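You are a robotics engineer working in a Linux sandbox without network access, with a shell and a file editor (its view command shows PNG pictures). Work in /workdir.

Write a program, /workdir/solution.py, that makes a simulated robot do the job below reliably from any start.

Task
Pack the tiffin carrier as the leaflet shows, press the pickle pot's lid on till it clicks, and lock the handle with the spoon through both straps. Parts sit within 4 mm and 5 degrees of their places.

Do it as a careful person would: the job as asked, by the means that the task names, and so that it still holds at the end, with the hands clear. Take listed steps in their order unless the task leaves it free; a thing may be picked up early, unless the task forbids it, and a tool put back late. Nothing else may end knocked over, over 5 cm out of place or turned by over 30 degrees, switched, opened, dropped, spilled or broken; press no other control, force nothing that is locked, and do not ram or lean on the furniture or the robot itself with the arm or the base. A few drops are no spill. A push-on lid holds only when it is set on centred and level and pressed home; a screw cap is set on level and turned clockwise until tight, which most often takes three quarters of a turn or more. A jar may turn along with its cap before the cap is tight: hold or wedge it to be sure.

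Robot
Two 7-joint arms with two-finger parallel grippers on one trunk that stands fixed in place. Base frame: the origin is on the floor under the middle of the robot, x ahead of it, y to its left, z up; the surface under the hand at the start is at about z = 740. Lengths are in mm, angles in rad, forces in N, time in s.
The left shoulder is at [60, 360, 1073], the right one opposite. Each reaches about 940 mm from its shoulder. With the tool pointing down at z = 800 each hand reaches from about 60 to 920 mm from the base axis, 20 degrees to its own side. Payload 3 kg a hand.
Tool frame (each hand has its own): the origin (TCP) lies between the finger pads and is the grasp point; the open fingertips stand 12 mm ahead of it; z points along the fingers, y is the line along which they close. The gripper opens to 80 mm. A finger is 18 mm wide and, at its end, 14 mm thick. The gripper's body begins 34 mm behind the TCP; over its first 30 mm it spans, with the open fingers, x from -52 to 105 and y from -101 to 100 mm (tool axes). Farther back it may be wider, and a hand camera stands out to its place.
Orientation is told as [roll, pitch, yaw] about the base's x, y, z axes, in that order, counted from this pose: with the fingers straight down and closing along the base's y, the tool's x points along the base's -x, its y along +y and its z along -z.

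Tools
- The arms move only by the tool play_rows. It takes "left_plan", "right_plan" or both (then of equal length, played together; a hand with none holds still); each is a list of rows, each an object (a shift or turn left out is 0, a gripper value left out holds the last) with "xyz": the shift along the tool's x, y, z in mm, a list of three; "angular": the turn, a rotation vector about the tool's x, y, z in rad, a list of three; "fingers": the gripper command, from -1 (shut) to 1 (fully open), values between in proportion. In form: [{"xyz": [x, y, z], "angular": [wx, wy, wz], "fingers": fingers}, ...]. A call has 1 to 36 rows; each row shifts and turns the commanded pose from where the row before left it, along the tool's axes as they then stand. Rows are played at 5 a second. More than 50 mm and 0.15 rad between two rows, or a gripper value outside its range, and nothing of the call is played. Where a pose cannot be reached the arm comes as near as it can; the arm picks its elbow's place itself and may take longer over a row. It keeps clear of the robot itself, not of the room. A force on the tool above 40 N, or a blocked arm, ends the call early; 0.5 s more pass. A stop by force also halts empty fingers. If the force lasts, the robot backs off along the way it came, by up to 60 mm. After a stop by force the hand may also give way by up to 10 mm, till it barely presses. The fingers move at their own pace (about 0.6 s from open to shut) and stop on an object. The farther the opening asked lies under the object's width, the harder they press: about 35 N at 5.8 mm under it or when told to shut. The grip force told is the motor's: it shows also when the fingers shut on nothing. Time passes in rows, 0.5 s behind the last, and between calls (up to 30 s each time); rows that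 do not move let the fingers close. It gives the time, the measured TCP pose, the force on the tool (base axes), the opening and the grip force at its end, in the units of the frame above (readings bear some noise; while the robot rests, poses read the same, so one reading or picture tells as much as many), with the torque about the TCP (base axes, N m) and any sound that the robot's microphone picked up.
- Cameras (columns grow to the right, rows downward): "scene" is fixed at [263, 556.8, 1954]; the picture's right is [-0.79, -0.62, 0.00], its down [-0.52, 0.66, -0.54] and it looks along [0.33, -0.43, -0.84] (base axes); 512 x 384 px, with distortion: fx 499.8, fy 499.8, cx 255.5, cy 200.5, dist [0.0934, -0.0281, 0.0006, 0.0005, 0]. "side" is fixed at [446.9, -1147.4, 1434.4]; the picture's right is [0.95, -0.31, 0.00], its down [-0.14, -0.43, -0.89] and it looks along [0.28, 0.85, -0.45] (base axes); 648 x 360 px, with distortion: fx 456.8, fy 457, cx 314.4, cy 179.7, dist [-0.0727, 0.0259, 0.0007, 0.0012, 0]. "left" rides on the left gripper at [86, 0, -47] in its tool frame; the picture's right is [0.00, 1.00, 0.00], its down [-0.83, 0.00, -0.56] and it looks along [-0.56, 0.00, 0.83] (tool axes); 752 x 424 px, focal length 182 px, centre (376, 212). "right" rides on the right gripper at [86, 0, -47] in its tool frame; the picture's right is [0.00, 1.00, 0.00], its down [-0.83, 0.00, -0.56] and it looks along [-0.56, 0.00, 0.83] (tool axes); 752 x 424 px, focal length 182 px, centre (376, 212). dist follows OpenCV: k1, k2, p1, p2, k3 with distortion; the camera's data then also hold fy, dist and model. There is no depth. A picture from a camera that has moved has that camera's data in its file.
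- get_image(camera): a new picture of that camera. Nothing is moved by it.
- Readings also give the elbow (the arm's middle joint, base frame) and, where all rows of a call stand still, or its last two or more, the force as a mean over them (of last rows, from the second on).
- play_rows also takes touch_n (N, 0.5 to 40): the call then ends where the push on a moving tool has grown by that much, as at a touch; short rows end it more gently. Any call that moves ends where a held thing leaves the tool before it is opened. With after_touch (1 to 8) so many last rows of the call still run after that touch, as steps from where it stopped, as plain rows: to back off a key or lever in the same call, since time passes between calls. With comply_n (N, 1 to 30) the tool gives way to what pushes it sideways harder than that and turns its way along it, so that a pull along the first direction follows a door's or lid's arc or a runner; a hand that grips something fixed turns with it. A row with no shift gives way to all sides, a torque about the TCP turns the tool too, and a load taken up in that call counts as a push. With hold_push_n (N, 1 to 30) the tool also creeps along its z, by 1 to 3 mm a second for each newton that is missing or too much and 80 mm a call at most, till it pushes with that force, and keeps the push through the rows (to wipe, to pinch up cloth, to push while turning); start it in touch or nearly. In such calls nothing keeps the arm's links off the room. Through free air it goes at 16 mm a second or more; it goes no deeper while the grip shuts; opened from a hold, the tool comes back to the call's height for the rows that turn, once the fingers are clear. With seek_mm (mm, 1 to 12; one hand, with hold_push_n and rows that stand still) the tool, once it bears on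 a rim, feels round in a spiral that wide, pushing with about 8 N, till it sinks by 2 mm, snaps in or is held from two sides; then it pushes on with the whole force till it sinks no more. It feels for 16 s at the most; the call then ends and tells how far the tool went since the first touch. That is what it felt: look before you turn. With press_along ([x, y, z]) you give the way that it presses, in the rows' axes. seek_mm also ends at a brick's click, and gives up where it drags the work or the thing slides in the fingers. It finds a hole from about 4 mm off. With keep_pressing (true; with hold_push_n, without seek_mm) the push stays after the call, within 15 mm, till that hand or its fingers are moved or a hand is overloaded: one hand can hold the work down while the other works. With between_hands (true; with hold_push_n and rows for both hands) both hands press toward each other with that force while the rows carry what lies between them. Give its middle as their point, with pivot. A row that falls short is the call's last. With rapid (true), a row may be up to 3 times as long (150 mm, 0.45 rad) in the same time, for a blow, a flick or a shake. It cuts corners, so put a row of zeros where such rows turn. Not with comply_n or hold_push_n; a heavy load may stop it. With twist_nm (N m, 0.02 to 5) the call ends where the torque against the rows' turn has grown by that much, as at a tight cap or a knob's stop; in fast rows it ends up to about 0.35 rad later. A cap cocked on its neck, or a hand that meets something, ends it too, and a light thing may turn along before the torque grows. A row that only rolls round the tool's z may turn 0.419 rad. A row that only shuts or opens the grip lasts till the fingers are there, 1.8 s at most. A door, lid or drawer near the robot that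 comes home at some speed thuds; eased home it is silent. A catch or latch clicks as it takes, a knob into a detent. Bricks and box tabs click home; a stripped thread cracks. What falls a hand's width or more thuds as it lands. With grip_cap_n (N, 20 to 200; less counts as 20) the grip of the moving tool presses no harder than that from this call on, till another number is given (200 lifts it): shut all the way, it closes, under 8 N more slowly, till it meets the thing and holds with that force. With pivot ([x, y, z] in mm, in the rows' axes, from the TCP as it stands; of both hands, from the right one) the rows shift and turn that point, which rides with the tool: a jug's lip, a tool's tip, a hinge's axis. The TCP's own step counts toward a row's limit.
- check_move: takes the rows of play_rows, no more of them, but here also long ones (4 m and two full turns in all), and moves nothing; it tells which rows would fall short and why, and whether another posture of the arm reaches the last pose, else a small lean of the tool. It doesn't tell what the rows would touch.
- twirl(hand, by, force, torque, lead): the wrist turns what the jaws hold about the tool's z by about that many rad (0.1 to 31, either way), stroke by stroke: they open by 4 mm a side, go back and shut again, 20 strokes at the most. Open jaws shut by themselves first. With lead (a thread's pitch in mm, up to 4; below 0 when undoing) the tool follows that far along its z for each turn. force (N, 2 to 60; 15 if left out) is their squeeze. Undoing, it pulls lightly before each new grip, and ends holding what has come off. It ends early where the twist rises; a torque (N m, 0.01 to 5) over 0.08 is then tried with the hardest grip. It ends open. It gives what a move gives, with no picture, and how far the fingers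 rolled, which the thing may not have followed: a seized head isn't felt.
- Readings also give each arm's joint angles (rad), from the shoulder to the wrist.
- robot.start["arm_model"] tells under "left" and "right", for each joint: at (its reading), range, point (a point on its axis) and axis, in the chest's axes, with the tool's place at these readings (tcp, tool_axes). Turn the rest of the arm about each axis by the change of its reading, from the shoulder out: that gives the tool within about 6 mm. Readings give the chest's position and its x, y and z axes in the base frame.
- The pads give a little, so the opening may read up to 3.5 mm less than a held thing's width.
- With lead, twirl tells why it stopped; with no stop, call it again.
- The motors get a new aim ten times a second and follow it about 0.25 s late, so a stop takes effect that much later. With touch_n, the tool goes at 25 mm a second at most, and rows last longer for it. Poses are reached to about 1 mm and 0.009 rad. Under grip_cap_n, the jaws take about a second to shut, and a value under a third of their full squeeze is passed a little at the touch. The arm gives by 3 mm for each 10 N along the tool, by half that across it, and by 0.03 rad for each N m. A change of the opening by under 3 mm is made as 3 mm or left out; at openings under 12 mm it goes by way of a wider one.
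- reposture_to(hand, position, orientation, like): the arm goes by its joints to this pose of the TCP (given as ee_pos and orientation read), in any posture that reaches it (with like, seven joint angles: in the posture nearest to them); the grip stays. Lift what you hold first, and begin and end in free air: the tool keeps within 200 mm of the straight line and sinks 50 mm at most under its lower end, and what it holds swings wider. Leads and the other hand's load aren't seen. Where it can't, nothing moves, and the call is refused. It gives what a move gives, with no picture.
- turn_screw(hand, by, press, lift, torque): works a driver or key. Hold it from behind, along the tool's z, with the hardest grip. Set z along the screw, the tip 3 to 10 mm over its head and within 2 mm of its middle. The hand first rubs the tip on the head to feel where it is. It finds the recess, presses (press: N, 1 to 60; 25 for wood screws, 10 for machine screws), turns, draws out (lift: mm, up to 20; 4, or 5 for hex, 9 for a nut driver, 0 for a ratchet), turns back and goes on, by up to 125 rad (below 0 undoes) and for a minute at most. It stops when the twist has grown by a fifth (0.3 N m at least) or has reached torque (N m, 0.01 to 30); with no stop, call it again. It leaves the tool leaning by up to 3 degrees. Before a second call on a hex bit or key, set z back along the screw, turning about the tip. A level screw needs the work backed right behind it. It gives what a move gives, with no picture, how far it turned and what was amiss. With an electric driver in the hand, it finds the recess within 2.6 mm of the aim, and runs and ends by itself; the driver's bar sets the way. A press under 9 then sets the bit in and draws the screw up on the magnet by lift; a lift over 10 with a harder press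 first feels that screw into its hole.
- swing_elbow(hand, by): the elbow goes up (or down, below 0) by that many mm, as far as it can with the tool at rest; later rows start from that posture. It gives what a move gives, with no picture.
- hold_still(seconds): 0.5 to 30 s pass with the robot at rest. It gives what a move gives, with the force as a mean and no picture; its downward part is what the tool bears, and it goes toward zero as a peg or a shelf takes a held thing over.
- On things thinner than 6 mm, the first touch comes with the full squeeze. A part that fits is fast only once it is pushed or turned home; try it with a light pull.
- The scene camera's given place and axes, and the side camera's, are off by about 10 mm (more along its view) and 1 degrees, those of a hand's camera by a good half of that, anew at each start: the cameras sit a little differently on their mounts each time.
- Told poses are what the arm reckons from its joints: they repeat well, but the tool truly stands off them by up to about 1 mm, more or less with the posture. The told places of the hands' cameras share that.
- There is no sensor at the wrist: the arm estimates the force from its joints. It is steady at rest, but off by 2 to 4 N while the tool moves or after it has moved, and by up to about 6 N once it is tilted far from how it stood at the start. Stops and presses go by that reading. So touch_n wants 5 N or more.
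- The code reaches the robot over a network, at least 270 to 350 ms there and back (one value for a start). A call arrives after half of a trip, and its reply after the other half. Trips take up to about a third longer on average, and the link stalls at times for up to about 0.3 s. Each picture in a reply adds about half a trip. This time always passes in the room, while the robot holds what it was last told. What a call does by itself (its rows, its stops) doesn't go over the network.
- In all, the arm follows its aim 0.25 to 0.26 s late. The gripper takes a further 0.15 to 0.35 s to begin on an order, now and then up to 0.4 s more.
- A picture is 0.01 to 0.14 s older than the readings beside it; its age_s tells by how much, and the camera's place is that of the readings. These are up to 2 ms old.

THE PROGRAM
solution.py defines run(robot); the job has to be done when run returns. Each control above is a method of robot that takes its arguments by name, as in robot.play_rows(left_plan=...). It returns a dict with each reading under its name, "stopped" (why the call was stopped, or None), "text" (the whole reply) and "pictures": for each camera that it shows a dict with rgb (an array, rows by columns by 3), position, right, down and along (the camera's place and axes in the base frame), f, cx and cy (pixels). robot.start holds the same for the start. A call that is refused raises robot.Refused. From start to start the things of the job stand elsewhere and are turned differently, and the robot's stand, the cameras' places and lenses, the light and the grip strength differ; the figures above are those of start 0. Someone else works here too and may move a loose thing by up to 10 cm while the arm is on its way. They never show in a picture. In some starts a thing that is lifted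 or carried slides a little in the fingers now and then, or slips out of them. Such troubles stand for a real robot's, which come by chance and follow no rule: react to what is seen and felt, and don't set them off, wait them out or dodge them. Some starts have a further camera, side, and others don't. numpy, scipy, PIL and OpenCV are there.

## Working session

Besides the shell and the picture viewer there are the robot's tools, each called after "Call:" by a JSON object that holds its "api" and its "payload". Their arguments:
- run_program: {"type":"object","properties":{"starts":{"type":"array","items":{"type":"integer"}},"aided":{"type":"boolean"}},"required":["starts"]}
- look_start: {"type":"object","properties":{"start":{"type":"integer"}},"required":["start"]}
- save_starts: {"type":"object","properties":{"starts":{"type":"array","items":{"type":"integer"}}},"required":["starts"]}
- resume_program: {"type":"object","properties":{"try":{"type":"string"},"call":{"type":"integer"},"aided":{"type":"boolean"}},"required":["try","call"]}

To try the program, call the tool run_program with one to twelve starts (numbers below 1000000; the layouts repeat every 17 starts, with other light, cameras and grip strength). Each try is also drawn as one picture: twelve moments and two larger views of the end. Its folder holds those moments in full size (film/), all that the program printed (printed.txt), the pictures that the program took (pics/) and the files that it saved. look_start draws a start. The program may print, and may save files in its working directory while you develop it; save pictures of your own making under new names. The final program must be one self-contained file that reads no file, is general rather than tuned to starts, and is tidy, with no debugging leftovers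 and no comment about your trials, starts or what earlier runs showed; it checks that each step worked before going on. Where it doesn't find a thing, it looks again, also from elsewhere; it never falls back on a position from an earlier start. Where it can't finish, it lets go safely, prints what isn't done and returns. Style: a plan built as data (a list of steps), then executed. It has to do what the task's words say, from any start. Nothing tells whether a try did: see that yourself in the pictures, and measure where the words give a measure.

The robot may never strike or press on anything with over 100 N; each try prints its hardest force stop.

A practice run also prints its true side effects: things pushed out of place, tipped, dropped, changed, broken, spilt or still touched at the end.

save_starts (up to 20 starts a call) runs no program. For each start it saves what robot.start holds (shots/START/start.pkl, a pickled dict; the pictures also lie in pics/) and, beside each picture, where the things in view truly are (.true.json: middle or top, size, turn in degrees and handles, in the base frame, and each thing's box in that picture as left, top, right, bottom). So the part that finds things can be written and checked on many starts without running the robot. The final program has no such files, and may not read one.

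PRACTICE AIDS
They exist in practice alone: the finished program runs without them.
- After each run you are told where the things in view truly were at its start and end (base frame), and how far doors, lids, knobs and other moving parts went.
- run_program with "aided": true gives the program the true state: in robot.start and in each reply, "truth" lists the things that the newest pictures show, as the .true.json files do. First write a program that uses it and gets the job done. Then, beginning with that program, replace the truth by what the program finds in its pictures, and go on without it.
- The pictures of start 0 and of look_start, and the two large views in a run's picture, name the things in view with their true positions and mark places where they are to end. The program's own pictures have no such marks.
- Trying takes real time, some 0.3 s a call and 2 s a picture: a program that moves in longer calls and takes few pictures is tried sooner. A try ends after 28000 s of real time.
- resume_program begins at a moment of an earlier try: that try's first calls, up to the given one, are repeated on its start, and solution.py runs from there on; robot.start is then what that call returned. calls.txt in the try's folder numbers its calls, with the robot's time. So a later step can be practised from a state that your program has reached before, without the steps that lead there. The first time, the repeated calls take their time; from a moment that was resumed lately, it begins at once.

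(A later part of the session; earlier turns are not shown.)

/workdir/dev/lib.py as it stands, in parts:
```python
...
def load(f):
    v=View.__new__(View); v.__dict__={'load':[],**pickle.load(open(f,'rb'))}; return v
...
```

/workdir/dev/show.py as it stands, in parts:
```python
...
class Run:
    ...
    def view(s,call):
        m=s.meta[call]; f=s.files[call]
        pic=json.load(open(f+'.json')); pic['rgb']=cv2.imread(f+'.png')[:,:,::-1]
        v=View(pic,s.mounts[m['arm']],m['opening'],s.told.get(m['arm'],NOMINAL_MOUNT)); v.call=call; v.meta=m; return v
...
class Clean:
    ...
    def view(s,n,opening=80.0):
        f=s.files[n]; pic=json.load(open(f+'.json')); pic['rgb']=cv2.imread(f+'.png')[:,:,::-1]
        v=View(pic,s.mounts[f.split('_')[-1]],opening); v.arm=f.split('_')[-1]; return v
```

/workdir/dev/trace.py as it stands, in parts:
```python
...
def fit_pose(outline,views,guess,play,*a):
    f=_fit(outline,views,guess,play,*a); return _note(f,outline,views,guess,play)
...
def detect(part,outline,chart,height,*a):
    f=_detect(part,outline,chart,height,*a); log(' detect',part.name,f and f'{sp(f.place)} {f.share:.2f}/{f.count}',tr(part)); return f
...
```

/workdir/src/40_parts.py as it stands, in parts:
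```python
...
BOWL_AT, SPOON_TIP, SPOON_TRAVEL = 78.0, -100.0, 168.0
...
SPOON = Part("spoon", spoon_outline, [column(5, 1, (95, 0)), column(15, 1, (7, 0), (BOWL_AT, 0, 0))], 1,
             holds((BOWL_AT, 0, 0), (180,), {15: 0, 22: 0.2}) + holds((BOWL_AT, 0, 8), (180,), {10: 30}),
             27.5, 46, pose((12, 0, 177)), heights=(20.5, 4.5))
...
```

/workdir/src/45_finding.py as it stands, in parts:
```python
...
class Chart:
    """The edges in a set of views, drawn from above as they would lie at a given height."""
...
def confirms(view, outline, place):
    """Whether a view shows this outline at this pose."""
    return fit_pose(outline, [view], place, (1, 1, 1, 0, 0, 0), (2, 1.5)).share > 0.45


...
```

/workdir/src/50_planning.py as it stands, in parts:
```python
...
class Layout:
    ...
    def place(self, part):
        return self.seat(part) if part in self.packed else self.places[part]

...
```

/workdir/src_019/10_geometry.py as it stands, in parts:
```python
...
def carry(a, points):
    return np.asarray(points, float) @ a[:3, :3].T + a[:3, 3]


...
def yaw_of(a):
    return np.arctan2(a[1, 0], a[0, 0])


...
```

View /workdir/view/a.png

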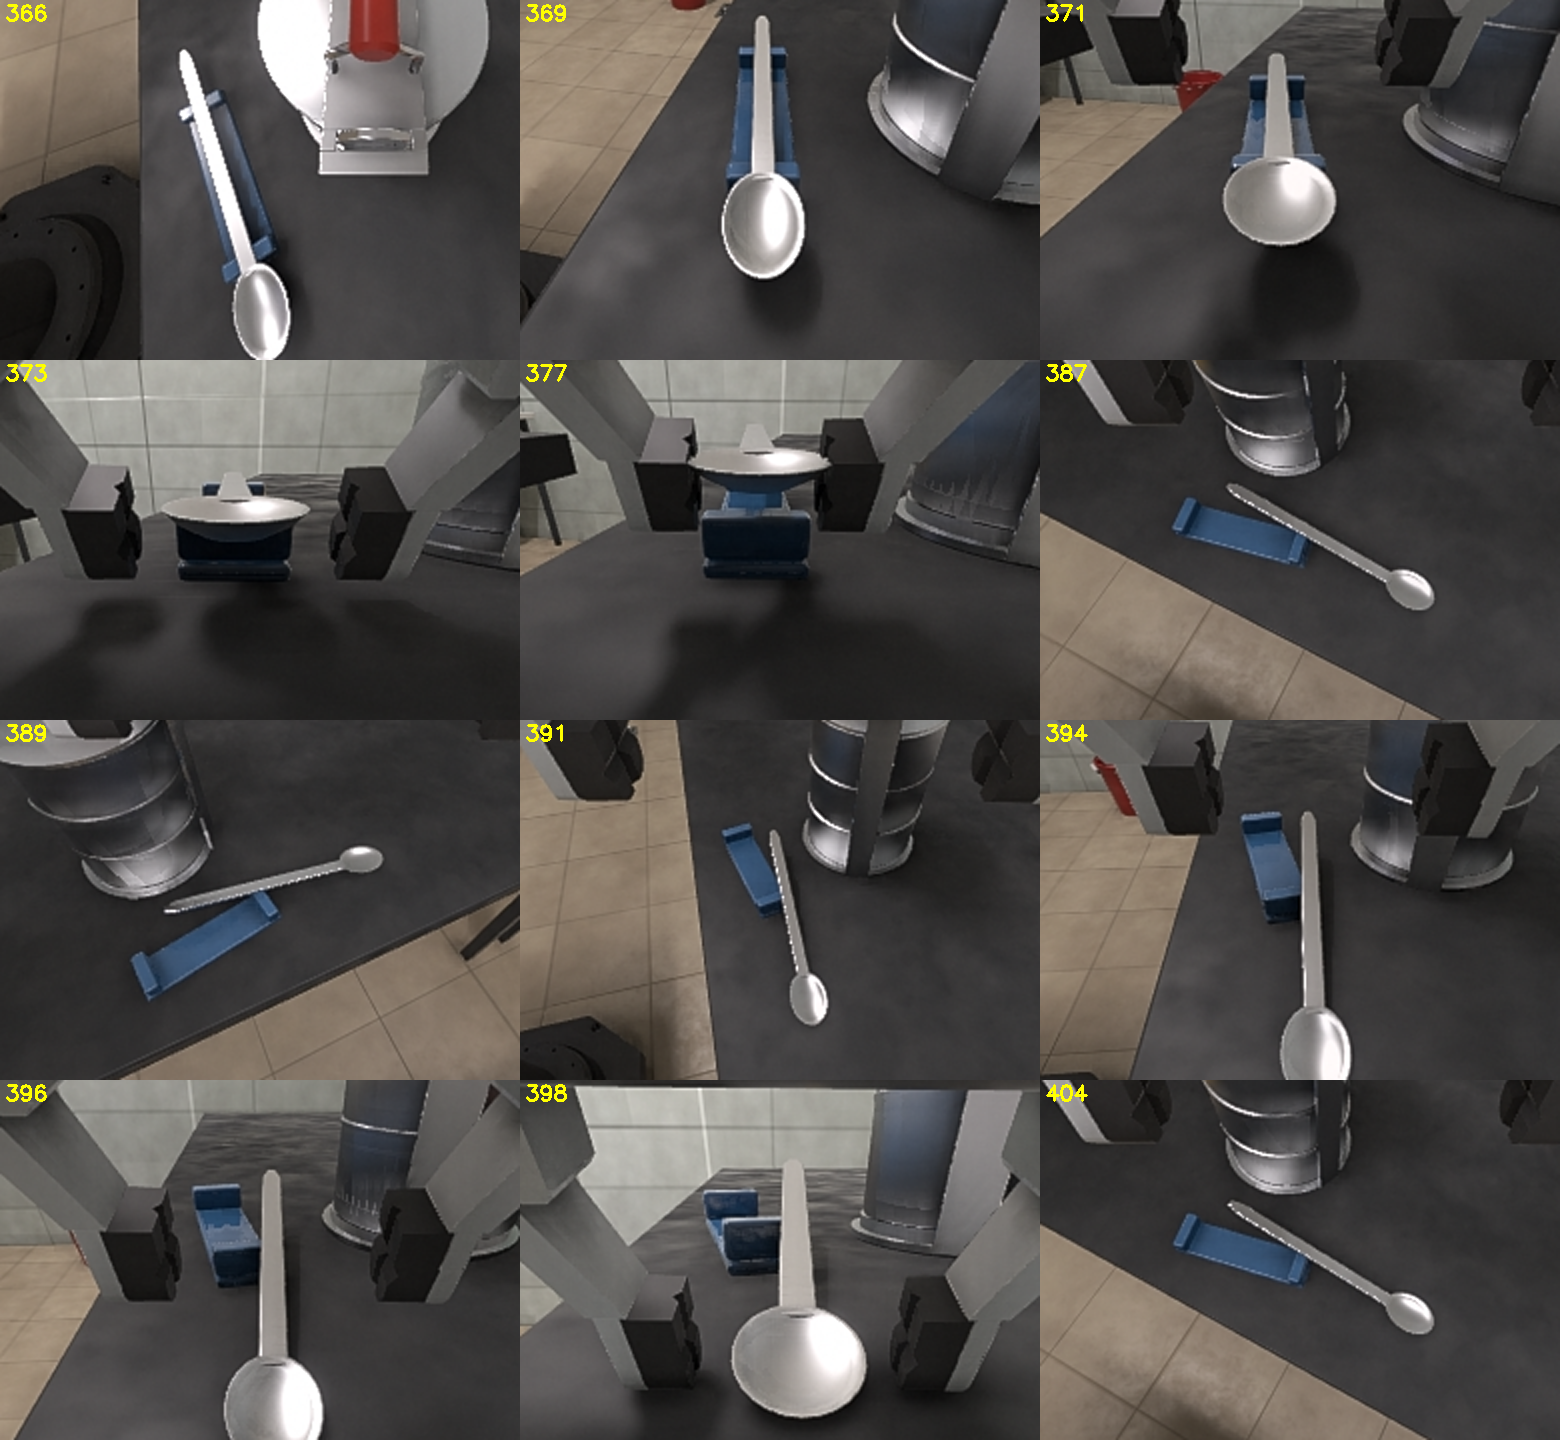

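```bash
cd /workdir; sed -n 1,125p src/45_finding.py; sed -n 140,270p src/20_vision.py
```

```text
# ---------------------------------------------------------------- finding things

CELL = 2.5


class Chart:
    """The edges in a set of views, drawn from above as they would lie at a given height."""

    def __init__(self, views, low, high):
        self.views = views
        xs, ys = (np.arange(a, b, CELL) for a, b in zip(low, high))
        self.grid = box_corners(xs, ys, (0,)).reshape(len(xs), len(ys), 3)
        self.free = [1 - view.cover().astype(np.float32) for view in views]
        self.slopes = {}

    def slope(self, layer, height):
        """The mean direction, along x and y, in which a layer grows brighter."""
        if (layer, height) not in self.slopes:
            total, weights = np.zeros((2,) + self.grid.shape[:2], np.float32), 0.05
            for view, free in zip(self.views, self.free):
                points = self.grid + height * Z
                uv = view.project(points)
                weight = (view.inside(uv) & (sample(free, uv) > 0.9)).astype(np.float32)
                weight = cv2.erode(weight, np.ones((5, 5))) * (300 / (norm(points - view.eye) + 100)) ** 2
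                flat = cv2.GaussianBlur(sample(view.layer(layer), uv), (0, 0), 0.7)
                slope = np.array(np.gradient(flat))
                total += weight * slope / (np.hypot(*slope) + 6)
                weights = weights + weight
            self.slopes[layer, height] = (total / weights).astype(np.float32)
        return self.slopes[layer, height]

    def likeness(self, outline, place):
        """For each cell, how well the edges agree with an outline at this height and turn."""
        kernels, total = {}, 0.0
        for edges in outline:
            edges = edges.at(place)
            cells = (edges.points[:, :2] / CELL).round().astype(int)
            for cell, height, outward in zip(cells, edges.points[:, 2], edges.outward):
                kernels.setdefault((edges.layer, 4 * round(height / 4)), []).append(
                    (*cell, *(-edges.contrast * edges.weight * outward[:2])))
            total += edges.weight * len(cells)
        score = np.zeros(self.grid.shape[:2], np.float32)
        for key, taps in kernels.items():
            taps = np.array(taps)
            size = int(np.abs(taps[:, :2]).max())
            for axis, slope in enumerate(self.slope(*key)):
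                kernel = np.zeros((2 * size + 1,) * 2, np.float32)
                np.add.at(kernel, tuple(taps[:, :2].astype(int).T + size), taps[:, 2 + axis])
                score += cv2.filter2D(slope, -1, kernel, borderType=cv2.BORDER_CONSTANT)
        return score / total

    def candidates(self, outline, yaws, height, count=5):
        """The likeliest upright poses of a thing whose origin lies at this height."""
        eyes = 150 * heading(np.pi / 4 + np.pi / 2 * np.arange(4)) + 500 * Z
        marks = [edges for eye in eyes for edges in merged(outline(eye)) if edges.contrast]
        scores = np.array([self.likeness(marks, upright(height * Z, yaw)) for yaw in yaws])
        best, found = scores.max(0), []
        for _ in range(count):
            cell = np.unravel_index(best.argmax(), best.shape)
            found.append(upright(self.grid[cell] + height * Z, yaws[scores[(slice(None), *cell)].argmax()]))
            best[norm(self.grid - self.grid[cell]) < 20] = -1
        return found


def nearest_views(views, point, count=5):
    seeing = [view for view in views if view.sees(point)]
    return sorted(seeing, key=lambda view: norm(view.eye - point))[:count]


def ring_colours(views, place, *rings):
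    """The colours along circles of given radius and height, where all of them are in sight."""
    around = heading(np.linspace(0, 2 * np.pi, 36))
    points = carry(place, [radius * around + height * Z for radius, height in rings])
    return np.hstack([sample(view.rgb, view.project(points))[:, view.sees(points).all(0)] for view in views]) + 1.0


def tin_by_colour(views, place):
    """Which tin stands at a place.  The table round it is taken as grey."""
    food, table = ring_colours(views, place, (38, 32), (80, 0))
    balanced = food.sum(0) / np.median(table / table.sum(1, keepdims=True), 0)
    hue = np.degrees(np.angle(balanced @ np.exp(2j * np.pi / 3 * np.arange(3))))
    return min(TINS, key=lambda tin: abs(wrap(tin.hue - hue, 360)))


def pot_lid_by_shade(views, place):
    """Which way up the pot's lid lies.  Its inside is darker than its rim."""
    inside, rim = ring_colours(views, place, (17.5, 11), (22.2, 11)).sum(2)
    return forms(POT_LID)[int(np.median(inside / rim) < 0.85)]


def identify(part, views, place):
    """Of the parts that have this one's outline, the one that the views show."""
    if part in TINS:
        return tin_by_colour(views, place)
    return pot_lid_by_shade(views, place) if part in forms(POT_LID) else part


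def table_play(part):
    """How far a first guess of a part that stands on the table may be off."""
    return 6, 6, 2, 0, 0, 0 if part.turns == ROUND else 0.08


def detect(part, outline, chart, height):
    """The best fit of a part in a chart's views, or None.  The leaflet faces the robot; the rest lies any way."""
    spread = np.pi / 4 if part is LEAFLET else np.pi / part.turns
    yaws = [0.0] if part.turns == ROUND else np.arange(-spread, spread, rad(3))
    guesses = chart.candidates(outline, yaws, height)
    if part is FRAME:   # the chart hardly shows its thin straps
        guesses = [guess for place in guesses for guess in turned_copies(place, 40)[:20]]
    best = None
    for guess in guesses:
        views = nearest_views(chart.views, guess[:3, 3])
        if views:
            fit = fit_pose(outline, views, guess, table_play(part), (3, 2, 1.5))
            if (fit.share > (best.share if best else 0.5) and fit.count > 30 and abs(fit.place[2, 3] - height) < 8
                    and identify(part, views, fit.place) is part):
                best = fit
    return best


def confirms(view, outline, place):
    """Whether a view shows this outline at this pose."""
    return fit_pose(outline, [view], place, (1, 1, 1, 0, 0, 0), (2, 1.5)).share > 0.45


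    """The same edges in as few groups as their looks allow."""
    groups = {}
    for edges in outline:
        groups.setdefault((edges.contrast, edges.layer, edges.weight), []).append(edges)
    return [Edges(*(np.vstack([getattr(edges, name) for edges in group]) for name in ("points", "along", "outward")),
                  *look) for look, group in groups.items()]


def line(start, end, outward, spacing=2.0, count=None, **look):
    start, end = np.asarray(start, float), np.asarray(end, float)
    count = count or max(2, round(norm(end - start) / spacing) + 1)
    points = np.linspace(start, end, count)
    return Edges(points, np.tile(unit(end - start), (count, 1)),
                 np.tile(np.asarray(outward, float), (count, 1)), **look)


def circle(radius, height, count=90, **look):
    angles = np.linspace(0, 2 * np.pi, count, endpoint=False)
    return Edges(radius * heading(angles) + height * Z, heading(angles + np.pi / 2), heading(angles), **look)


def edge_profiles(view, edges, reach, cover=None):
    """Strength of the picture's edges across the model's edges (given in the base frame).

    Returns the indices of the points in sight, their pixels and normals, the
    offsets searched and the strength at each of them.
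    """
    uv = view.project(edges.points)
    tangent = unit(view.project(edges.points + 0.3 * edges.along) - uv)
    normal = tangent[:, ::-1] * (1, -1)
    normal *= np.sign(np.sum(normal * (view.project(edges.points + 0.3 * edges.outward) - uv), 1))[:, None]
    seen = np.flatnonzero(view.inside(uv) & np.isfinite(normal).all(1))
    if cover is not None:
        pixel = uv[seen].round().astype(int)
        seen = seen[cover[pixel[:, 1], pixel[:, 0]] == 0]
    uv, tangent, normal = uv[seen], tangent[seen], normal[seen]
    offsets = np.arange(-reach - 1, reach + 1.01, 0.5)
    if not len(seen):
        return seen, uv, normal, offsets[1:-1], np.zeros((0, len(offsets) - 2))
    track = uv[:, None] + offsets[None, :, None] * normal[:, None]
    image = view.layer(edges.layer)
    profile = sum(sample(image, track + k * tangent[:, None]) for k in (-1, 0, 1)) / 3
    slope = profile[:, :-2] - profile[:, 2:]
    if slope.ndim == 3:
        strength = norm(slope) / np.sqrt(3)
    else:
        strength = slope * edges.contrast if edges.contrast else np.abs(slope)
    return seen, uv, normal, offsets[1:-1], strength


def find_edges(view, edges, reach, cover=None, faint=2.5):
    """For each model point in sight, the picture's edge near it.

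    Returns indices, the edge's pixels, the normals there and a trust from 0 to 1.
    """
    seen, uv, normal, offsets, strength = edge_profiles(view, edges, reach, cover)
    middle = strength[:, 1:-1]
    peak = (middle >= strength[:, :-2]) & (middle > strength[:, 2:]) & (middle > faint)
    merit = np.sqrt(np.where(peak, middle, 0)) * np.exp(-0.5 * (offsets[1:-1] / reach) ** 2)
    rows, best = np.arange(len(seen)), merit.argmax(1) + 1
    before, top, after = (strength[rows, best + k] for k in (-1, 0, 1))
    shift = offsets[best] + 0.25 * (before - after) / np.minimum(before - 2 * top + after, -1e-6)
    found = peak[rows, best - 1]
    trust = np.where(found, top / (np.abs(top) + 8), 0)
    return seen, uv + np.where(found, shift, 0)[:, None] * normal, normal, trust


@dataclass
class Fit:
    """A fitted pose, the share of the model's visible edges that the pictures confirm, and their number."""
    place: np.ndarray
    share: float
    count: int


def fit_pose(outline, views, guess, play, reaches=(6, 3, 1.5, 1.5)):
    """Refine a thing's pose till its edges lie on those in the pictures.

    outline(eye) gives the thing's edges as seen from a point of its own frame.
    play is how far the pose may be off the guess: three shifts and three turns
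    in the thing's axes, 0 for what is known.
    """
    free = np.flatnonzero(play)
    stiffness = np.diag(1 / np.square(np.asarray(play, float)[free]))
    covers = [view.cover() for view in views]
    place, misses, trusts, weights = guess, np.zeros(0), np.zeros(0), np.zeros(0)
    for reach in reaches:
        hits = []
        for number, (view, cover) in enumerate(zip(views, covers)):
            for edges in merged(outline(carry(inverse(place), view.eye))):
                seen, uv, normal, trust = find_edges(view, edges.at(place), reach, cover)
                hits.append((np.full(len(seen), number), edges.points[seen], view.rays(uv)[:, :2],
                             normal * view.focal, trust, np.full(len(seen), edges.weight)))
        numbers, points, aims, normals, trusts, weights = (np.concatenate(column) for column in zip(*hits))
        if len(points) < 8:
            return Fit(guess, 0.0, 0)
        for _ in range(5):
            to_camera = np.array([inverse(view.camera) @ place for view in views])[numbers]
            local = np.einsum("nij,nj->ni", to_camera[:, :3, :3], points) + to_camera[:, :3, 3]
            flat = local[:, :2] / local[:, 2:]
            misses = np.sum((flat - aims) * normals, 1)
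            slope = np.column_stack([normals, -np.sum(normals * flat, 1)]) / local[:, 2:]
            slope = np.einsum("ni,nij->nj", slope, to_camera[:, :3, :3])
            slope = np.hstack([slope, np.cross(points, slope)])[:, free]
            say = weights * trusts ** 2 / (1 + (misses / (0.3 * reach)) ** 2)
            off_guess = inverse(guess) @ place
            off_guess = np.r_[off_guess[:3, 3], rotation_vector(off_guess)][free]
            step = np.zeros(6)
            step[free] = -np.linalg.solve(slope.T @ (slope * say[:, None]) + stiffness,
                                          slope.T @ (say * misses) + stiffness @ off_guess)
            place = nudged(place, step)
    confirmed = (trusts > 0.35) & (np.abs(misses) < 0.8)
    return Fit(place, float(np.sum(weights * confirmed) / weights.sum()), int(confirmed.sum()))


def fit_along(outline, views, guess, play):
    """The best fit of a thing that may have been slid some way along its x."""
    fits = [fit_pose(outline, views, guess @ pose(slid * X), play) for slid in range(-18, 19, 6)]
    return max(fits, key=lambda fit: fit.share)
```

```bash
cd /workdir; cat src/50_planning.py
```

```text
# ---------------------------------------------------------------- room for the hands

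def balls(radius, xs, ys, zs):
    centres = box_corners(xs, ys, zs)
    return np.column_stack([centres, np.full(len(centres), radius)])


HAND = np.vstack([balls(12, (-10, 10), np.linspace(-91, 91, 11), (-46, -70)),
                  balls(16, (-12, 12), np.linspace(-87, 87, 8), (-94,)),
                  balls(10, (-46,), (-8, 8), (-51, -68)),
                  balls(20, (92,), (0,), (-60,)), balls(9, (66,), (0,), (-72,)), balls(9, (46,), (0,), (-81,)),
                  balls(48, (0,), (0,), (-150, -200)), balls(25, (0,), (-68, 68), (-132,))])
# The forearm's balls: how far they lie back from the wrist, how far toward the other arm, and their radius.
FOREARM = np.array([(0, 0, 68), (0, 78, 60), (70, 85, 48), (140, 65, 50), (160, 0, 50), (240, 0, 60)])
NOTHING = np.zeros((0, 4))
MEETING, APART = (600, 0, 1070), 170.0


def finger_balls(*openings):
    return np.vstack([balls(7, (-3, 3), (-opening / 2 - y, opening / 2 + y), (z,))
                      for opening in openings for y, z in ((7.3, 3.5), (11, -8), (19, -22))])


def placed(shape, tools):
    """Centres and radii of balls given in the tool's frame, for an array of tool poses."""
    centres = np.einsum("nij,kj->nki", tools[:, :3, :3], shape[:, :3]) + tools[:, None, :3, 3]
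    return centres, shape[:, 3]


def arm_balls(arm, tools, more=NOTHING):
    """Balls that cover hand, wrist and forearm, and more that ride with the tool."""
    centres, radii = placed(np.vstack([HAND, more]), tools)
    wrist = arm.wrist(tools)
    back = unit(unit(arm.shoulder - wrist) + 0.25 * Z)
    inward = arm.side * unit(np.cross(back, tools[:, :3, 2]))
    forearm = wrist[:, None] + FOREARM[:, :2] @ np.stack([back, inward], 1)
    return np.concatenate([centres, forearm], 1), np.r_[radii, FOREARM[:, 2]]


def clearance(centres, radii, solids, table=-np.inf, ample=60.0):
    """For each pose, the least distance of its balls from the solids and the table."""
    least = np.minimum((centres[..., 2] - radii - table).min(1), ample)
    middles = centres.mean(0)
    spread = norm(centres - middles).max(0) + radii
    for solid in solids:
        near = (solid.distance(middles) - spread < ample) & (centres[..., 2].min(0) - radii < solid.summit + ample)
        if near.any():
            least = np.minimum(least, (solid.distance(centres[:, near]) - radii[near]).min(1))
    return least


def shortfall(margin, least, ample):
    """No cost with an ample margin, more the smaller it is, and no way under the least."""
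    return np.where(margin < least, np.inf, 8 * (np.maximum(ample - margin, 0) / (ample - least)) ** 2)


def within_reach(arm, tool, spare=8.0):
    """The pose, drawn toward the shoulder as far as it must be."""
    for _ in range(2):
        lack = max(spare - arm.spare_reach(tool), 0)
        tool = shifted(tool, lack * unit((arm.shoulder - arm.wrist(tool)) * (1, 1, 0)))
    return tool


def raised(place, height):
    return shifted(place, max(height - place[2, 3], 0) * Z)


def stance_cost(arm, tools, openings, around, under, table, rise=0.0):
    """How awkward each of these tool poses is.

    The fingers may touch the solids under the hand, but not those around it.
    The arm must also reach the pose that lies rise higher.
    """
    higher = tools.copy()
    higher[:, 2, 3] += rise
    turn, turn_left = arm.wrist_turn(tools)
    cost = (shortfall(np.minimum(arm.spare_reach(tools), arm.spare_reach(higher)), 8, 45)
            + shortfall(turn_left, 0.3, 0.7) + 0.1 * turn ** 2)
    cost[tools[:, 2, 3] < table + FINGERTIP] = np.inf
    able = np.isfinite(cost)
    if able.any():
        room = np.minimum(clearance(*arm_balls(arm, tools[able]), around + under, table, 22),
                          clearance(*placed(finger_balls(*openings), tools[able]), around, ample=22))
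        cost[able] += shortfall(room, 4, 22)
    return cost


def meeting(fallen, grip, giver, taker):
    """How a fallen part passes from one hand to the other: the cost, both tool poses and the new hold."""
    part, grip = forms(fallen)[0], inverse(fallen.lying) @ grip
    places = np.vstack([turned_copies(upright(MEETING, rad(taker.side * yaw)) @ pose(axes=rotation(np.pi / 2 * Y)), 36)
                        for yaw in (90, 60, 120)])

    def strain(arm, tools):
        turn, turn_left = arm.wrist_turn(tools)
        axis, far = tools[:, :3, 2], tools @ pose(-APART * Z)
        in_line = np.sum(axis * unit(arm.wrist(tools) - arm.shoulder - 300 * Z), 1)
        upright_far = np.array([pointing_down(tool) for tool in far])
        reach = np.min([arm.spare_reach(poses) for poses in (tools, far, upright_far)], 0)
        return (shortfall(turn_left, 1, 2) + 0.1 * turn ** 2 + shortfall(reach, 30, 120)
                + shortfall(-in_line, -0.7, -0.2) + 8 * (1 + axis[:, 2]) ** 2)

    def hand(part, tool):
        centres, radii = placed(np.vstack([HAND, finger_balls(part.gape, part.width)]), tool[None])
        return centres[0], radii

    (others, other_radii), giving, options = hand(fallen, grip), strain(giver, places @ grip), []
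    for hold in part.holds:
        for taken in turned_copies(np.eye(4), part.turns) @ hold.grip:
            centres, radii = hand(part, taken)
            room = (norm(centres[:, None] - others) - radii[:, None] - other_radii).min()
            if room > 4:
                cost = hold.cost + shortfall(room, 4, 30) + giving + strain(taker, places @ taken)
                options.append((cost.min(), places[cost.argmin()] @ grip, places[cost.argmin()] @ taken, hold))
    return min(options, key=lambda option: option[0], default=(np.inf, None, None, None))


def look_pose(point, distance, yaw, elevation):
    """The tool pose whose camera looks at a point along yaw, from that far and that high."""
    tool = tool_pose((0, 0, 0), yaw, np.pi / 2 - CAMERA_DIP - elevation)
    camera = tool @ NOMINAL_MOUNT
    return shifted(tool, point - distance * camera[:3, 2] - camera[:3, 3])


# ---------------------------------------------------------------- choosing arms, holds and places

RELAY_COST, FAILURE_COST = 10.0, 5.0


@dataclass
class Transfer:
    """How an arm takes a part from one pose to another."""
    part: Part
    arm: Arm
    hold: Hold
    grip: np.ndarray            # the tool's pose in the part's frame, as last measured
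    source: np.ndarray
    target: np.ndarray
    cost: float


@dataclass
class Layout:
    """Where things are: the loose parts, those in the frame, and what only stands in the way."""
    table: float
    places: dict = field(default_factory=dict)
    packed: tuple = ()
    fixtures: list = field(default_factory=list)
    worktop: np.ndarray = None
    failed: list = field(default_factory=list)      # arms and holds that have not worked

    def moved(self, part, place):
        others = {other: at for other, at in self.places.items() if other not in forms(part)}
        return replace(self, places={**others, part: place})

    def form_of(self, part):
        """The form in which a part lies, or None if it has not been seen yet."""
        return next((form for form in forms(part) if form in self.places), None)

    def packing(self, part):
        return replace(self, packed=self.packed + (part,))

    def unpacking(self, part):
        return replace(self, packed=tuple(other for other in self.packed if other is not part))

    def seat(self, part):
        return self.places[FRAME] @ part.seat

    def place(self, part):
        return self.seat(part) if part in self.packed else self.places[part]

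    def solids_of(self, parts):
        return [solid.at(self.place(part)) for part in parts for solid in part.solids]

    def solids(self, *but):
        return self.fixtures + self.solids_of(part for part in self.places if part not in but)

    def in_frame(self, part, place):
        return part is not FRAME and norm((place - self.places[FRAME])[:2, 3]) < 20

    def stance(self, arm, part, grip, place):
        """Of a part's poses that look alike, the one in which the arm holds it best, and the cost."""
        places, below, rise, cost = turned_copies(place, part.turns), [], 30, 0
        if self.in_frame(part, place):
            below = [other for other in self.packed if other.turns == ROUND and other is not part]
            rise = max(self.table + STRAP_TOP + 12 - place[2, 3], rise)
            if part is SPOON:
                places = turned_copies(self.places[FRAME], 2) @ part.seat
                cost = stance_cost(arm, places @ pose(SPOON_TRAVEL * X) @ grip, [part.gape], self.solids(part), [],
                                   self.table)
        under = self.solids_of(below) + [solid.at(place) for solid in part.solids]
        cost += stance_cost(arm, places @ grip, (part.gape, part.width), self.solids(part, *below), under,
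                            self.table, rise)
        return places[cost.argmin()], cost.min()

    def hold_cost(self, arm, hold):
        return hold.cost + FAILURE_COST * self.failed.count((arm, hold))

    def pick_up(self, arms, fallen):
        """The best way to take a fallen part up so as to hand it over, or None."""
        best = None
        for hold, (arm, other) in itertools.product(fallen.holds, (arms, arms[::-1])):
            source, cost = self.stance(arm, fallen, hold.grip, self.places[fallen])
            cost += self.hold_cost(arm, hold) + meeting(fallen, hold.grip, arm, other)[0]
            if cost < (best.cost if best else np.inf):
                best = Transfer(fallen, arm, hold, hold.grip, source, source, cost)
        return best

    def transfer(self, arms, part, target):
        """The best way to bring a part straight to a target, or None."""
        best = None
        for hold, arm in itertools.product(sorted(part.holds, key=lambda hold: hold.cost), arms):
            limit, cost = best.cost if best else np.inf, self.hold_cost(arm, hold)
            if cost < limit:
                end, more = self.stance(arm, part, hold.grip, target)
                cost += more
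            if cost < limit:
                source, more = self.stance(arm, part, hold.grip, self.places[part])
                if cost + more < limit:
                    best = Transfer(part, arm, hold, hold.grip, source, end, cost + more)
        return best

    def pull(self, arms, tin):
        """The best way to hook a tin by its rim and slide it along the table, or None."""
        starts, others, best = turned_copies(self.places[tin], ROUND), self.solids(tin), None
        ends = starts @ pose(70 * Y)
        room = clearance(ends[:, None, :3, 3], np.array([TIN_RADIUS]), others)
        for hold, arm in itertools.product(HOOKS, arms):
            cost = shortfall(room, 5, 30) + sum(stance_cost(arm, places @ hold.grip, [80], others, [], self.table)
                                                for places in (starts, ends))
            if cost.min() < (best.cost if best else np.inf):
                best = Transfer(tin, arm, hold, hold.grip, starts[cost.argmin()], ends[cost.argmin()], cost.min())
        return best

    def free_spots(self, part, margin, step):
        """Points of the worktop where the part would stand that far from everything else, and how far."""
        radius = max(norm(solid.underside()[:, :2]).max() for solid in part.solids)
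        (x0, y0), (x1, y1) = self.worktop.min(0), self.worktop.max(0)
        spots = box_corners(np.arange(x0, x1, step), np.arange(y0, y1, step), (self.table,))
        spots = spots[[cv2.pointPolygonTest(self.worktop, (x, y), True) > radius for x, y, _ in spots]]
        room = clearance(spots[:, None], np.array([radius]), self.solids(part))
        return spots[room > margin], room[room > margin]

    def relay(self, arms, part):
        """A transfer to a free spot from which the part can then be packed, or None."""
        spots, room = self.free_spots(part, 20, 30)
        here, frame = self.places[part][:3, 3], self.places[FRAME][:3, 3]
        packer = min(arms, key=lambda arm: norm(arm.shoulder - frame))
        taker = min(arms, key=lambda arm: norm(arm.shoulder - here))
        promise = (sum(np.maximum(norm((spots - arm.shoulder)[:, :2]) - 700, 0) for arm in (packer, taker))
                   + np.maximum(60 - room, 0) + np.maximum(220 - norm(spots - frame), 0) + 0.1 * norm(spots - here))
        best = None
        for spot in spots[np.argsort(promise)[:6]]:
            for yaw in (0,) if part.turns == ROUND else (0, np.pi / 2):
                place = upright(spot, yaw)
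                first = self.transfer(arms, part, place)
                second = first and self.moved(part, place).transfer(arms, part, self.seat(part))
                if second and (best is None or first.cost + second.cost + RELAY_COST < best.cost):
                    best = replace(first, cost=first.cost + second.cost + RELAY_COST)
        return best

    def next_transfer(self, arms, part):
        """The next move toward packing a part: to its seat, or to a spot from which that is easier."""
        direct = self.transfer(arms, part, self.seat(part))
        if part is SPOON or (direct and direct.cost < RELAY_COST + 2):
            return direct
        return min(filter(None, (direct, self.relay(arms, part))), key=lambda move: move.cost, default=None)

    def watch_poses(self, arm, frame, along, holder, holder_tools):
        """Tool poses, low to high, from which an arm sees the spoon's way while the other one holds it."""
        point = carry(frame, (along, 0, SLOT_LOW))
        yaw = yaw_of(frame) + np.pi / 2 * np.sign(np.dot(frame[:3, 1], point - arm.shoulder))
        others, other_radii = arm_balls(holder, holder_tools, finger_balls(SPOON.gape))
        solids = self.solids(SPOON) + [column(20, SLOT_HIGH, (140, 0), (130, 0, 0)).at(frame)]
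        poses = []
        for elevation in rad(np.array([10, 27, 45])):
            options = list(itertools.product((165, 200, 240, 290), rad(np.arange(-45, 46, 15))))
            tools = np.array([look_pose(point, distance, yaw + turn, elevation) for distance, turn in options])
            cost = (stance_cost(arm, tools, [80], solids, [], self.table)
                    + [((distance - 150) / 40) ** 2 + 8 * turn ** 2 for distance, turn in options])
            centres, radii = arm_balls(arm, tools, finger_balls(80))
            for best in np.argsort(cost)[:np.isfinite(cost).sum()]:
                apart = norm(centres[best][None, :, None] - others[:, None]) - radii[:, None] - other_radii
                if apart.min() > 35:
                    poses.append(tools[best])
                    break
        return poses

    def locking_cost(self, arms):
        move = self.transfer(arms, SPOON, self.seat(SPOON))
        if not move:
            return 1000
        watcher = arms[move.arm is arms[0]]
        tools = np.array([move.target @ pose(back * X) @ move.grip for back in (0, SPOON_TRAVEL)])
        poses = self.watch_poses(watcher, move.target @ inverse(SPOON.seat), STRAP_AT, move.arm, tools)
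        return 2 * move.cost + (500, 300, 15, 0)[len(poses)]

    def packing_cost(self, arms, limit=np.inf):
        """How awkward it is to pack what is left, with the frame where it stands."""
        layout, total = self, 0.0
        for part in CONTENTS[:-1]:
            if part not in self.packed and total < limit:
                direct = layout.transfer(arms, part, layout.seat(part))
                if direct and direct.cost < RELAY_COST + 4:
                    total += direct.cost
                else:
                    total += min(direct.cost if direct else np.inf, RELAY_COST + 4 + layout.awkwardness(arms, part))
                layout = layout.packing(part)
        return total + layout.locking_cost(arms) if total < limit else total

    def awkwardness(self, arms, part):
        """The cost of taking a part up and of packing it, each in its own best way."""
        return sum(min(300, *(hold.cost + self.stance(arm, part, hold.grip, place)[1]
                              for hold in part.holds for arm in arms))
                   for place in (self.places[part], self.seat(part)))

    def frame_cost(self, arms, place, limit=np.inf):
        """The packing cost with the frame at a place, given that it may come to stand a little off."""
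        if self.moved(FRAME, place).packing_cost(arms, limit) >= limit:
            return np.inf
        offsets = 4 * heading(rad(np.array([45, 135, 225, 315])))
        return np.mean([self.moved(FRAME, shifted(place, offset)).packing_cost(arms) for offset in offsets])

    def frame_move(self, arms):
        """The transfer that brings the frame to where packing is easiest, or None if it may stay."""
        spots, room = self.free_spots(FRAME, 14, 10)
        bowl, across = carry(self.places[SPOON], BOWL_AT * X), self.places[SPOON][:3, 1]
        beside_bowl = spots - bowl - np.clip((spots - bowl) @ across, -90, 90)[:, None] * across
        far = np.sort([norm((spots - arm.shoulder)[:, :2]) for arm in arms], 0)
        promise = (np.maximum(far[0] - 720, 0) + 0.5 * np.clip(far[1] - 740, 0, 120) + np.maximum(45 - room, 0)
                   + 3 * np.maximum(112 - norm(beside_bowl[:, :2]), 0)
                   + 0.05 * norm(spots - self.places[FRAME][:3, 3]))
        best, limit = None, self.frame_cost(arms, self.places[FRAME]) - RELAY_COST / 2
        for _ in range(min(20, len(spots))):
            spot = spots[promise.argmin()]
            promise = promise + 1000 * (norm(spots - spot) < 28)
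            for yaw in rad(np.array([90, 70, 110])):
                move = self.transfer(arms, FRAME, upright(spot, yaw))
                if move:
                    cost = move.cost + self.frame_cost(arms, move.target, limit - move.cost)
                    if cost < limit:
                        best, limit = move, cost
        return best
```

```bash
cd /workdir; grep -n "FINGERTIP" src/*.py | head -3; cat dev/slips.py | head -30; cat > /tmp/d7.py <<'EOF'
exec(open('/workdir/dev/show.py').read())
np.set_printoptions(precision=1,sign=' ',floatmode='fixed')
C=pickle.load(open('/tmp/C.pk','rb'))
def pr(t,f): print(t,f.place[:3,3],'yaw %.1f'%np.degrees(yaw_of(f.place)),'pitch %.1f roll %.1f'%(np.degrees(np.arcsin(f.place[2,0])),np.degrees(np.arcsin(f.place[2,1]))),'bowl z %.1f'%carry(f.place,BOWL_AT*X)[2],'%.2f/%d'%(f.share,f.count))
for ns in ((387,389,391),(404,406,408),(421,423,425)):
    V=[C.view(n) for n in ns]; ch=Chart(V,np.array([400,-300.]),np.array([800,150.]))
    for h in (760.5,744.5):
        f=detect(SPOON,SPOON.outline,ch,h)
        if f:
            pr('det',f); g=fit_pose(SPOON.outline,V,f.place,(6,6,8,.05,.15,.08),(10,6,3,1.5,1.5)); pr('  free',g)
P=g.place; W=[]
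for n in (394,396,398):
    W.append(C.view(n,46)); f=fit_pose(SPOON.outline,W,P,(6,6,2,.04,.04,.08)); pr(n,f); P=f.place; print(confirms(W[-1],SPOON.outline,P))
EOF
python3 /tmp/d7.py; cat src/55_ways.py
```

```text
src/30_arm.py:5:FINGERTIP = 10.5
src/50_planning.py:80:    cost[tools[:, 2, 3] < table + FINGERTIP] = np.inf
src/60_packer.py:442:            grip = pose((0, 0, part.solids[0].top + FINGERTIP), hold.grip[:3, :3])
import glob,re,sys
for d in sys.argv[1:]:
    L=open(d+'/log.txt').read().split('\n'); take=''
    for i,l in enumerate(L):
        if 'TAKE' in l: take=l
        if 'left the tool' in l and 'STOP' in l or 'not in the fingers' in l or 'has slid' in l:
            nxt=[x for x in L[i:i+12] if 'TRUE' in x][:1]
            m=re.findall(r'\[[-\d., ]+\]',l)
            print(d.split('/')[1],take[:36],'|',l[:11],'slid' if 'slid' in l else l[20:38],m[-1 if 'right' in take else -2] if 'STOP' in l else '', nxt[0][nxt[0].index('TRUE'):] if nxt else '')
det [604.9 -74.4 760.1] yaw -95.2 pitch 0.0 roll 0.0 bowl z 760.1 0.61/290
  free [605.2 -76.9 758.1] yaw -92.7 pitch -8.5 roll 1.5 bowl z 746.6 1.00/470
det [607.1 -76.1 748.9] yaw -94.3 pitch 0.0 roll 0.0 bowl z 748.9 0.63/301
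  free [605.2 -76.9 758.0] yaw -92.7 pitch -8.5 roll 1.5 bowl z 746.5 1.00/470
det [604.7 -72.7 761.4] yaw -95.3 pitch 0.0 roll 0.0 bowl z 761.4 0.59/277
  free [605.3 -76.7 758.2] yaw -92.7 pitch -8.4 roll 1.3 bowl z 746.8 1.00/470
det [607.4 -76.4 748.6] yaw -94.4 pitch 0.0 roll 0.0 bowl z 748.6 0.62/297
  free [605.3 -76.7 758.2] yaw -92.7 pitch -8.4 roll 1.3 bowl z 746.7 1.00/470
det [604.5 -72.9 761.0] yaw -95.4 pitch 0.0 roll 0.0 bowl z 761.0 0.59/278
  free [605.1 -76.6 758.3] yaw -92.7 pitch -8.5 roll 1.3 bowl z 746.8 1.00/471
det [607.2 -76.5 749.0] yaw -94.5 pitch 0.0 roll 0.0 bowl z 749.0 0.59/283
  free [605.2 -76.6 758.2] yaw -92.7 pitch -8.5 roll 1.3 bowl z 746.7 1.00/471
394 [605.0 -77.0 758.4] yaw -92.8 pitch -8.4 roll 0.6 bowl z 747.1 1.00/157
True
396 [605.2 -76.9 758.3] yaw -92.8 pitch -8.4 roll -1.0 bowl z 746.9 1.00/314
True
398 [605.3 -77.0 758.3] yaw -92.8 pitch -8.4 roll -2.0 bowl z 746.9 1.00/471
True
# ---------------------------------------------------------------- ways through the room

def load_balls(part, held):
    """The underside of a part that has this pose in the tool's frame."""
    points = carry(held, np.vstack([solid.underside() for solid in part.solids]))
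    return np.column_stack([points, np.zeros(len(points))])


def lift_needed(centres, radii, solids, table, margins):
    """For each pose, how far it must rise for its balls to keep its margin."""
    reach = radii + margins[:, None]
    lift = (table + reach - centres[..., 2]).max(1)
    for solid in solids:
        beside, above = solid.offsets(centres)
        need = np.sqrt(np.maximum(reach ** 2 - np.maximum(beside, 0) ** 2, 0)) - above
        lift = np.maximum(lift, np.where(beside < reach, need, 0).max(1))
    return np.maximum(lift, 0)


def travelled(tools):
    """The level length of a way up to each of its poses; a turn counts as well."""
    steps = norm(np.diff(tools[:, :2, 3], axis=0)) + [70 * gap(a, b)[1] for a, b in zip(tools, tools[1:])]
    return np.r_[0, np.cumsum(steps)]


def over_things(arm, tools, shape, solids, table, slope):
    """A way's poses, each as low as the things below it and the steepest slope allow."""
    ends = tools[[0, -1], 2, 3]
    along = travelled(tools)
    margins = np.clip(5 + 0.3 * np.minimum(along, along[-1] - along), 5, 18)
    apart = np.abs(along[:, None] - along)
    tools = tools.copy()
    tools[:, 2, 3] = ends.min()
    for _ in range(3):
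        heights = tools[:, 2, 3] + lift_needed(*arm_balls(arm, tools, shape), solids, table, margins)
        heights = np.maximum(heights, np.maximum(ends[0] - slope * apart[0], ends[1] - slope * apart[-1]))
        if np.abs(heights - tools[:, 2, 3]).max() < 3:
            break
        tools[:, 2, 3] = (heights - slope * np.maximum(apart - 12, 0)).max(1)
        tools = np.array([within_reach(arm, tool, 1.3 * margin) for tool, margin in zip(tools, margins)])
    return tools


def paced(tools, pace):
    """Poses along a finely drawn way, one for each row."""
    steps = np.array([gap(a, b) for a, b in zip(tools, tools[1:])]) / (pace.shift, pace.turn)
    rows = np.r_[0, np.cumsum(np.maximum(steps.max(1), 1e-6))]
    marks = np.interp(easing(rows[-1]) * rows[-1], rows, np.arange(len(tools)))
    index = np.minimum(marks.astype(int), len(tools) - 2)
    return [between(tools[k], tools[k + 1], mark - k) for k, mark in zip(index, marks)]


def way(arm, target, layout, but=(), load=NOTHING):
    """Poses that lead to a target.  A load goes low, and round other things rather than over them."""
    start, fine = arm.aim, Pace(10, 0.08)
    shape = np.vstack([finger_balls(arm.opening), load])
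    routes = [[start] + arm.leg(start, target, fine)]
    if len(load):
        sideways = np.cross(Z, unit((target - start)[:3, 3] * (1, 1, 0)))
        share = np.linspace(0, 1, len(routes[0]))
        for bulge in (-150, -100, -50, 50, 100, 150):
            offsets = bulge * np.minimum(1, 3.5 * np.minimum(share, 1 - share))[:, None] * sideways
            routes.append([shifted(tool, offset) for tool, offset in zip(routes[0], offsets)])
    best, least = None, np.inf
    for route in routes:
        tools = over_things(arm, np.array(route), shape, layout.solids(*but), layout.table, 2.5 if len(load) else 0.8)
        cost = np.sum(np.diff(travelled(tools)) * (1 + (tools[1:, 2, 3] - tools[:, 2, 3].min()) / 20))
        if route is not routes[0]:
            middles = carry(tools[len(tools) // 2], load[:, :3]).mean(0)
            if cv2.pointPolygonTest(layout.worktop, tuple(middles[:2]), True) < 30:
                continue
        if cost < least:
            best, least = tools, cost
    pace = STEADY if len(load) else BRISK
    poses = arm.leg(start, best[0], pace) if gap(start, best[0])[0] > 1 else []
    poses += paced(best, pace)
    return poses + arm.leg(best[-1], target, pace) if gap(best[-1], target)[0] > 0.1 else poses
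```

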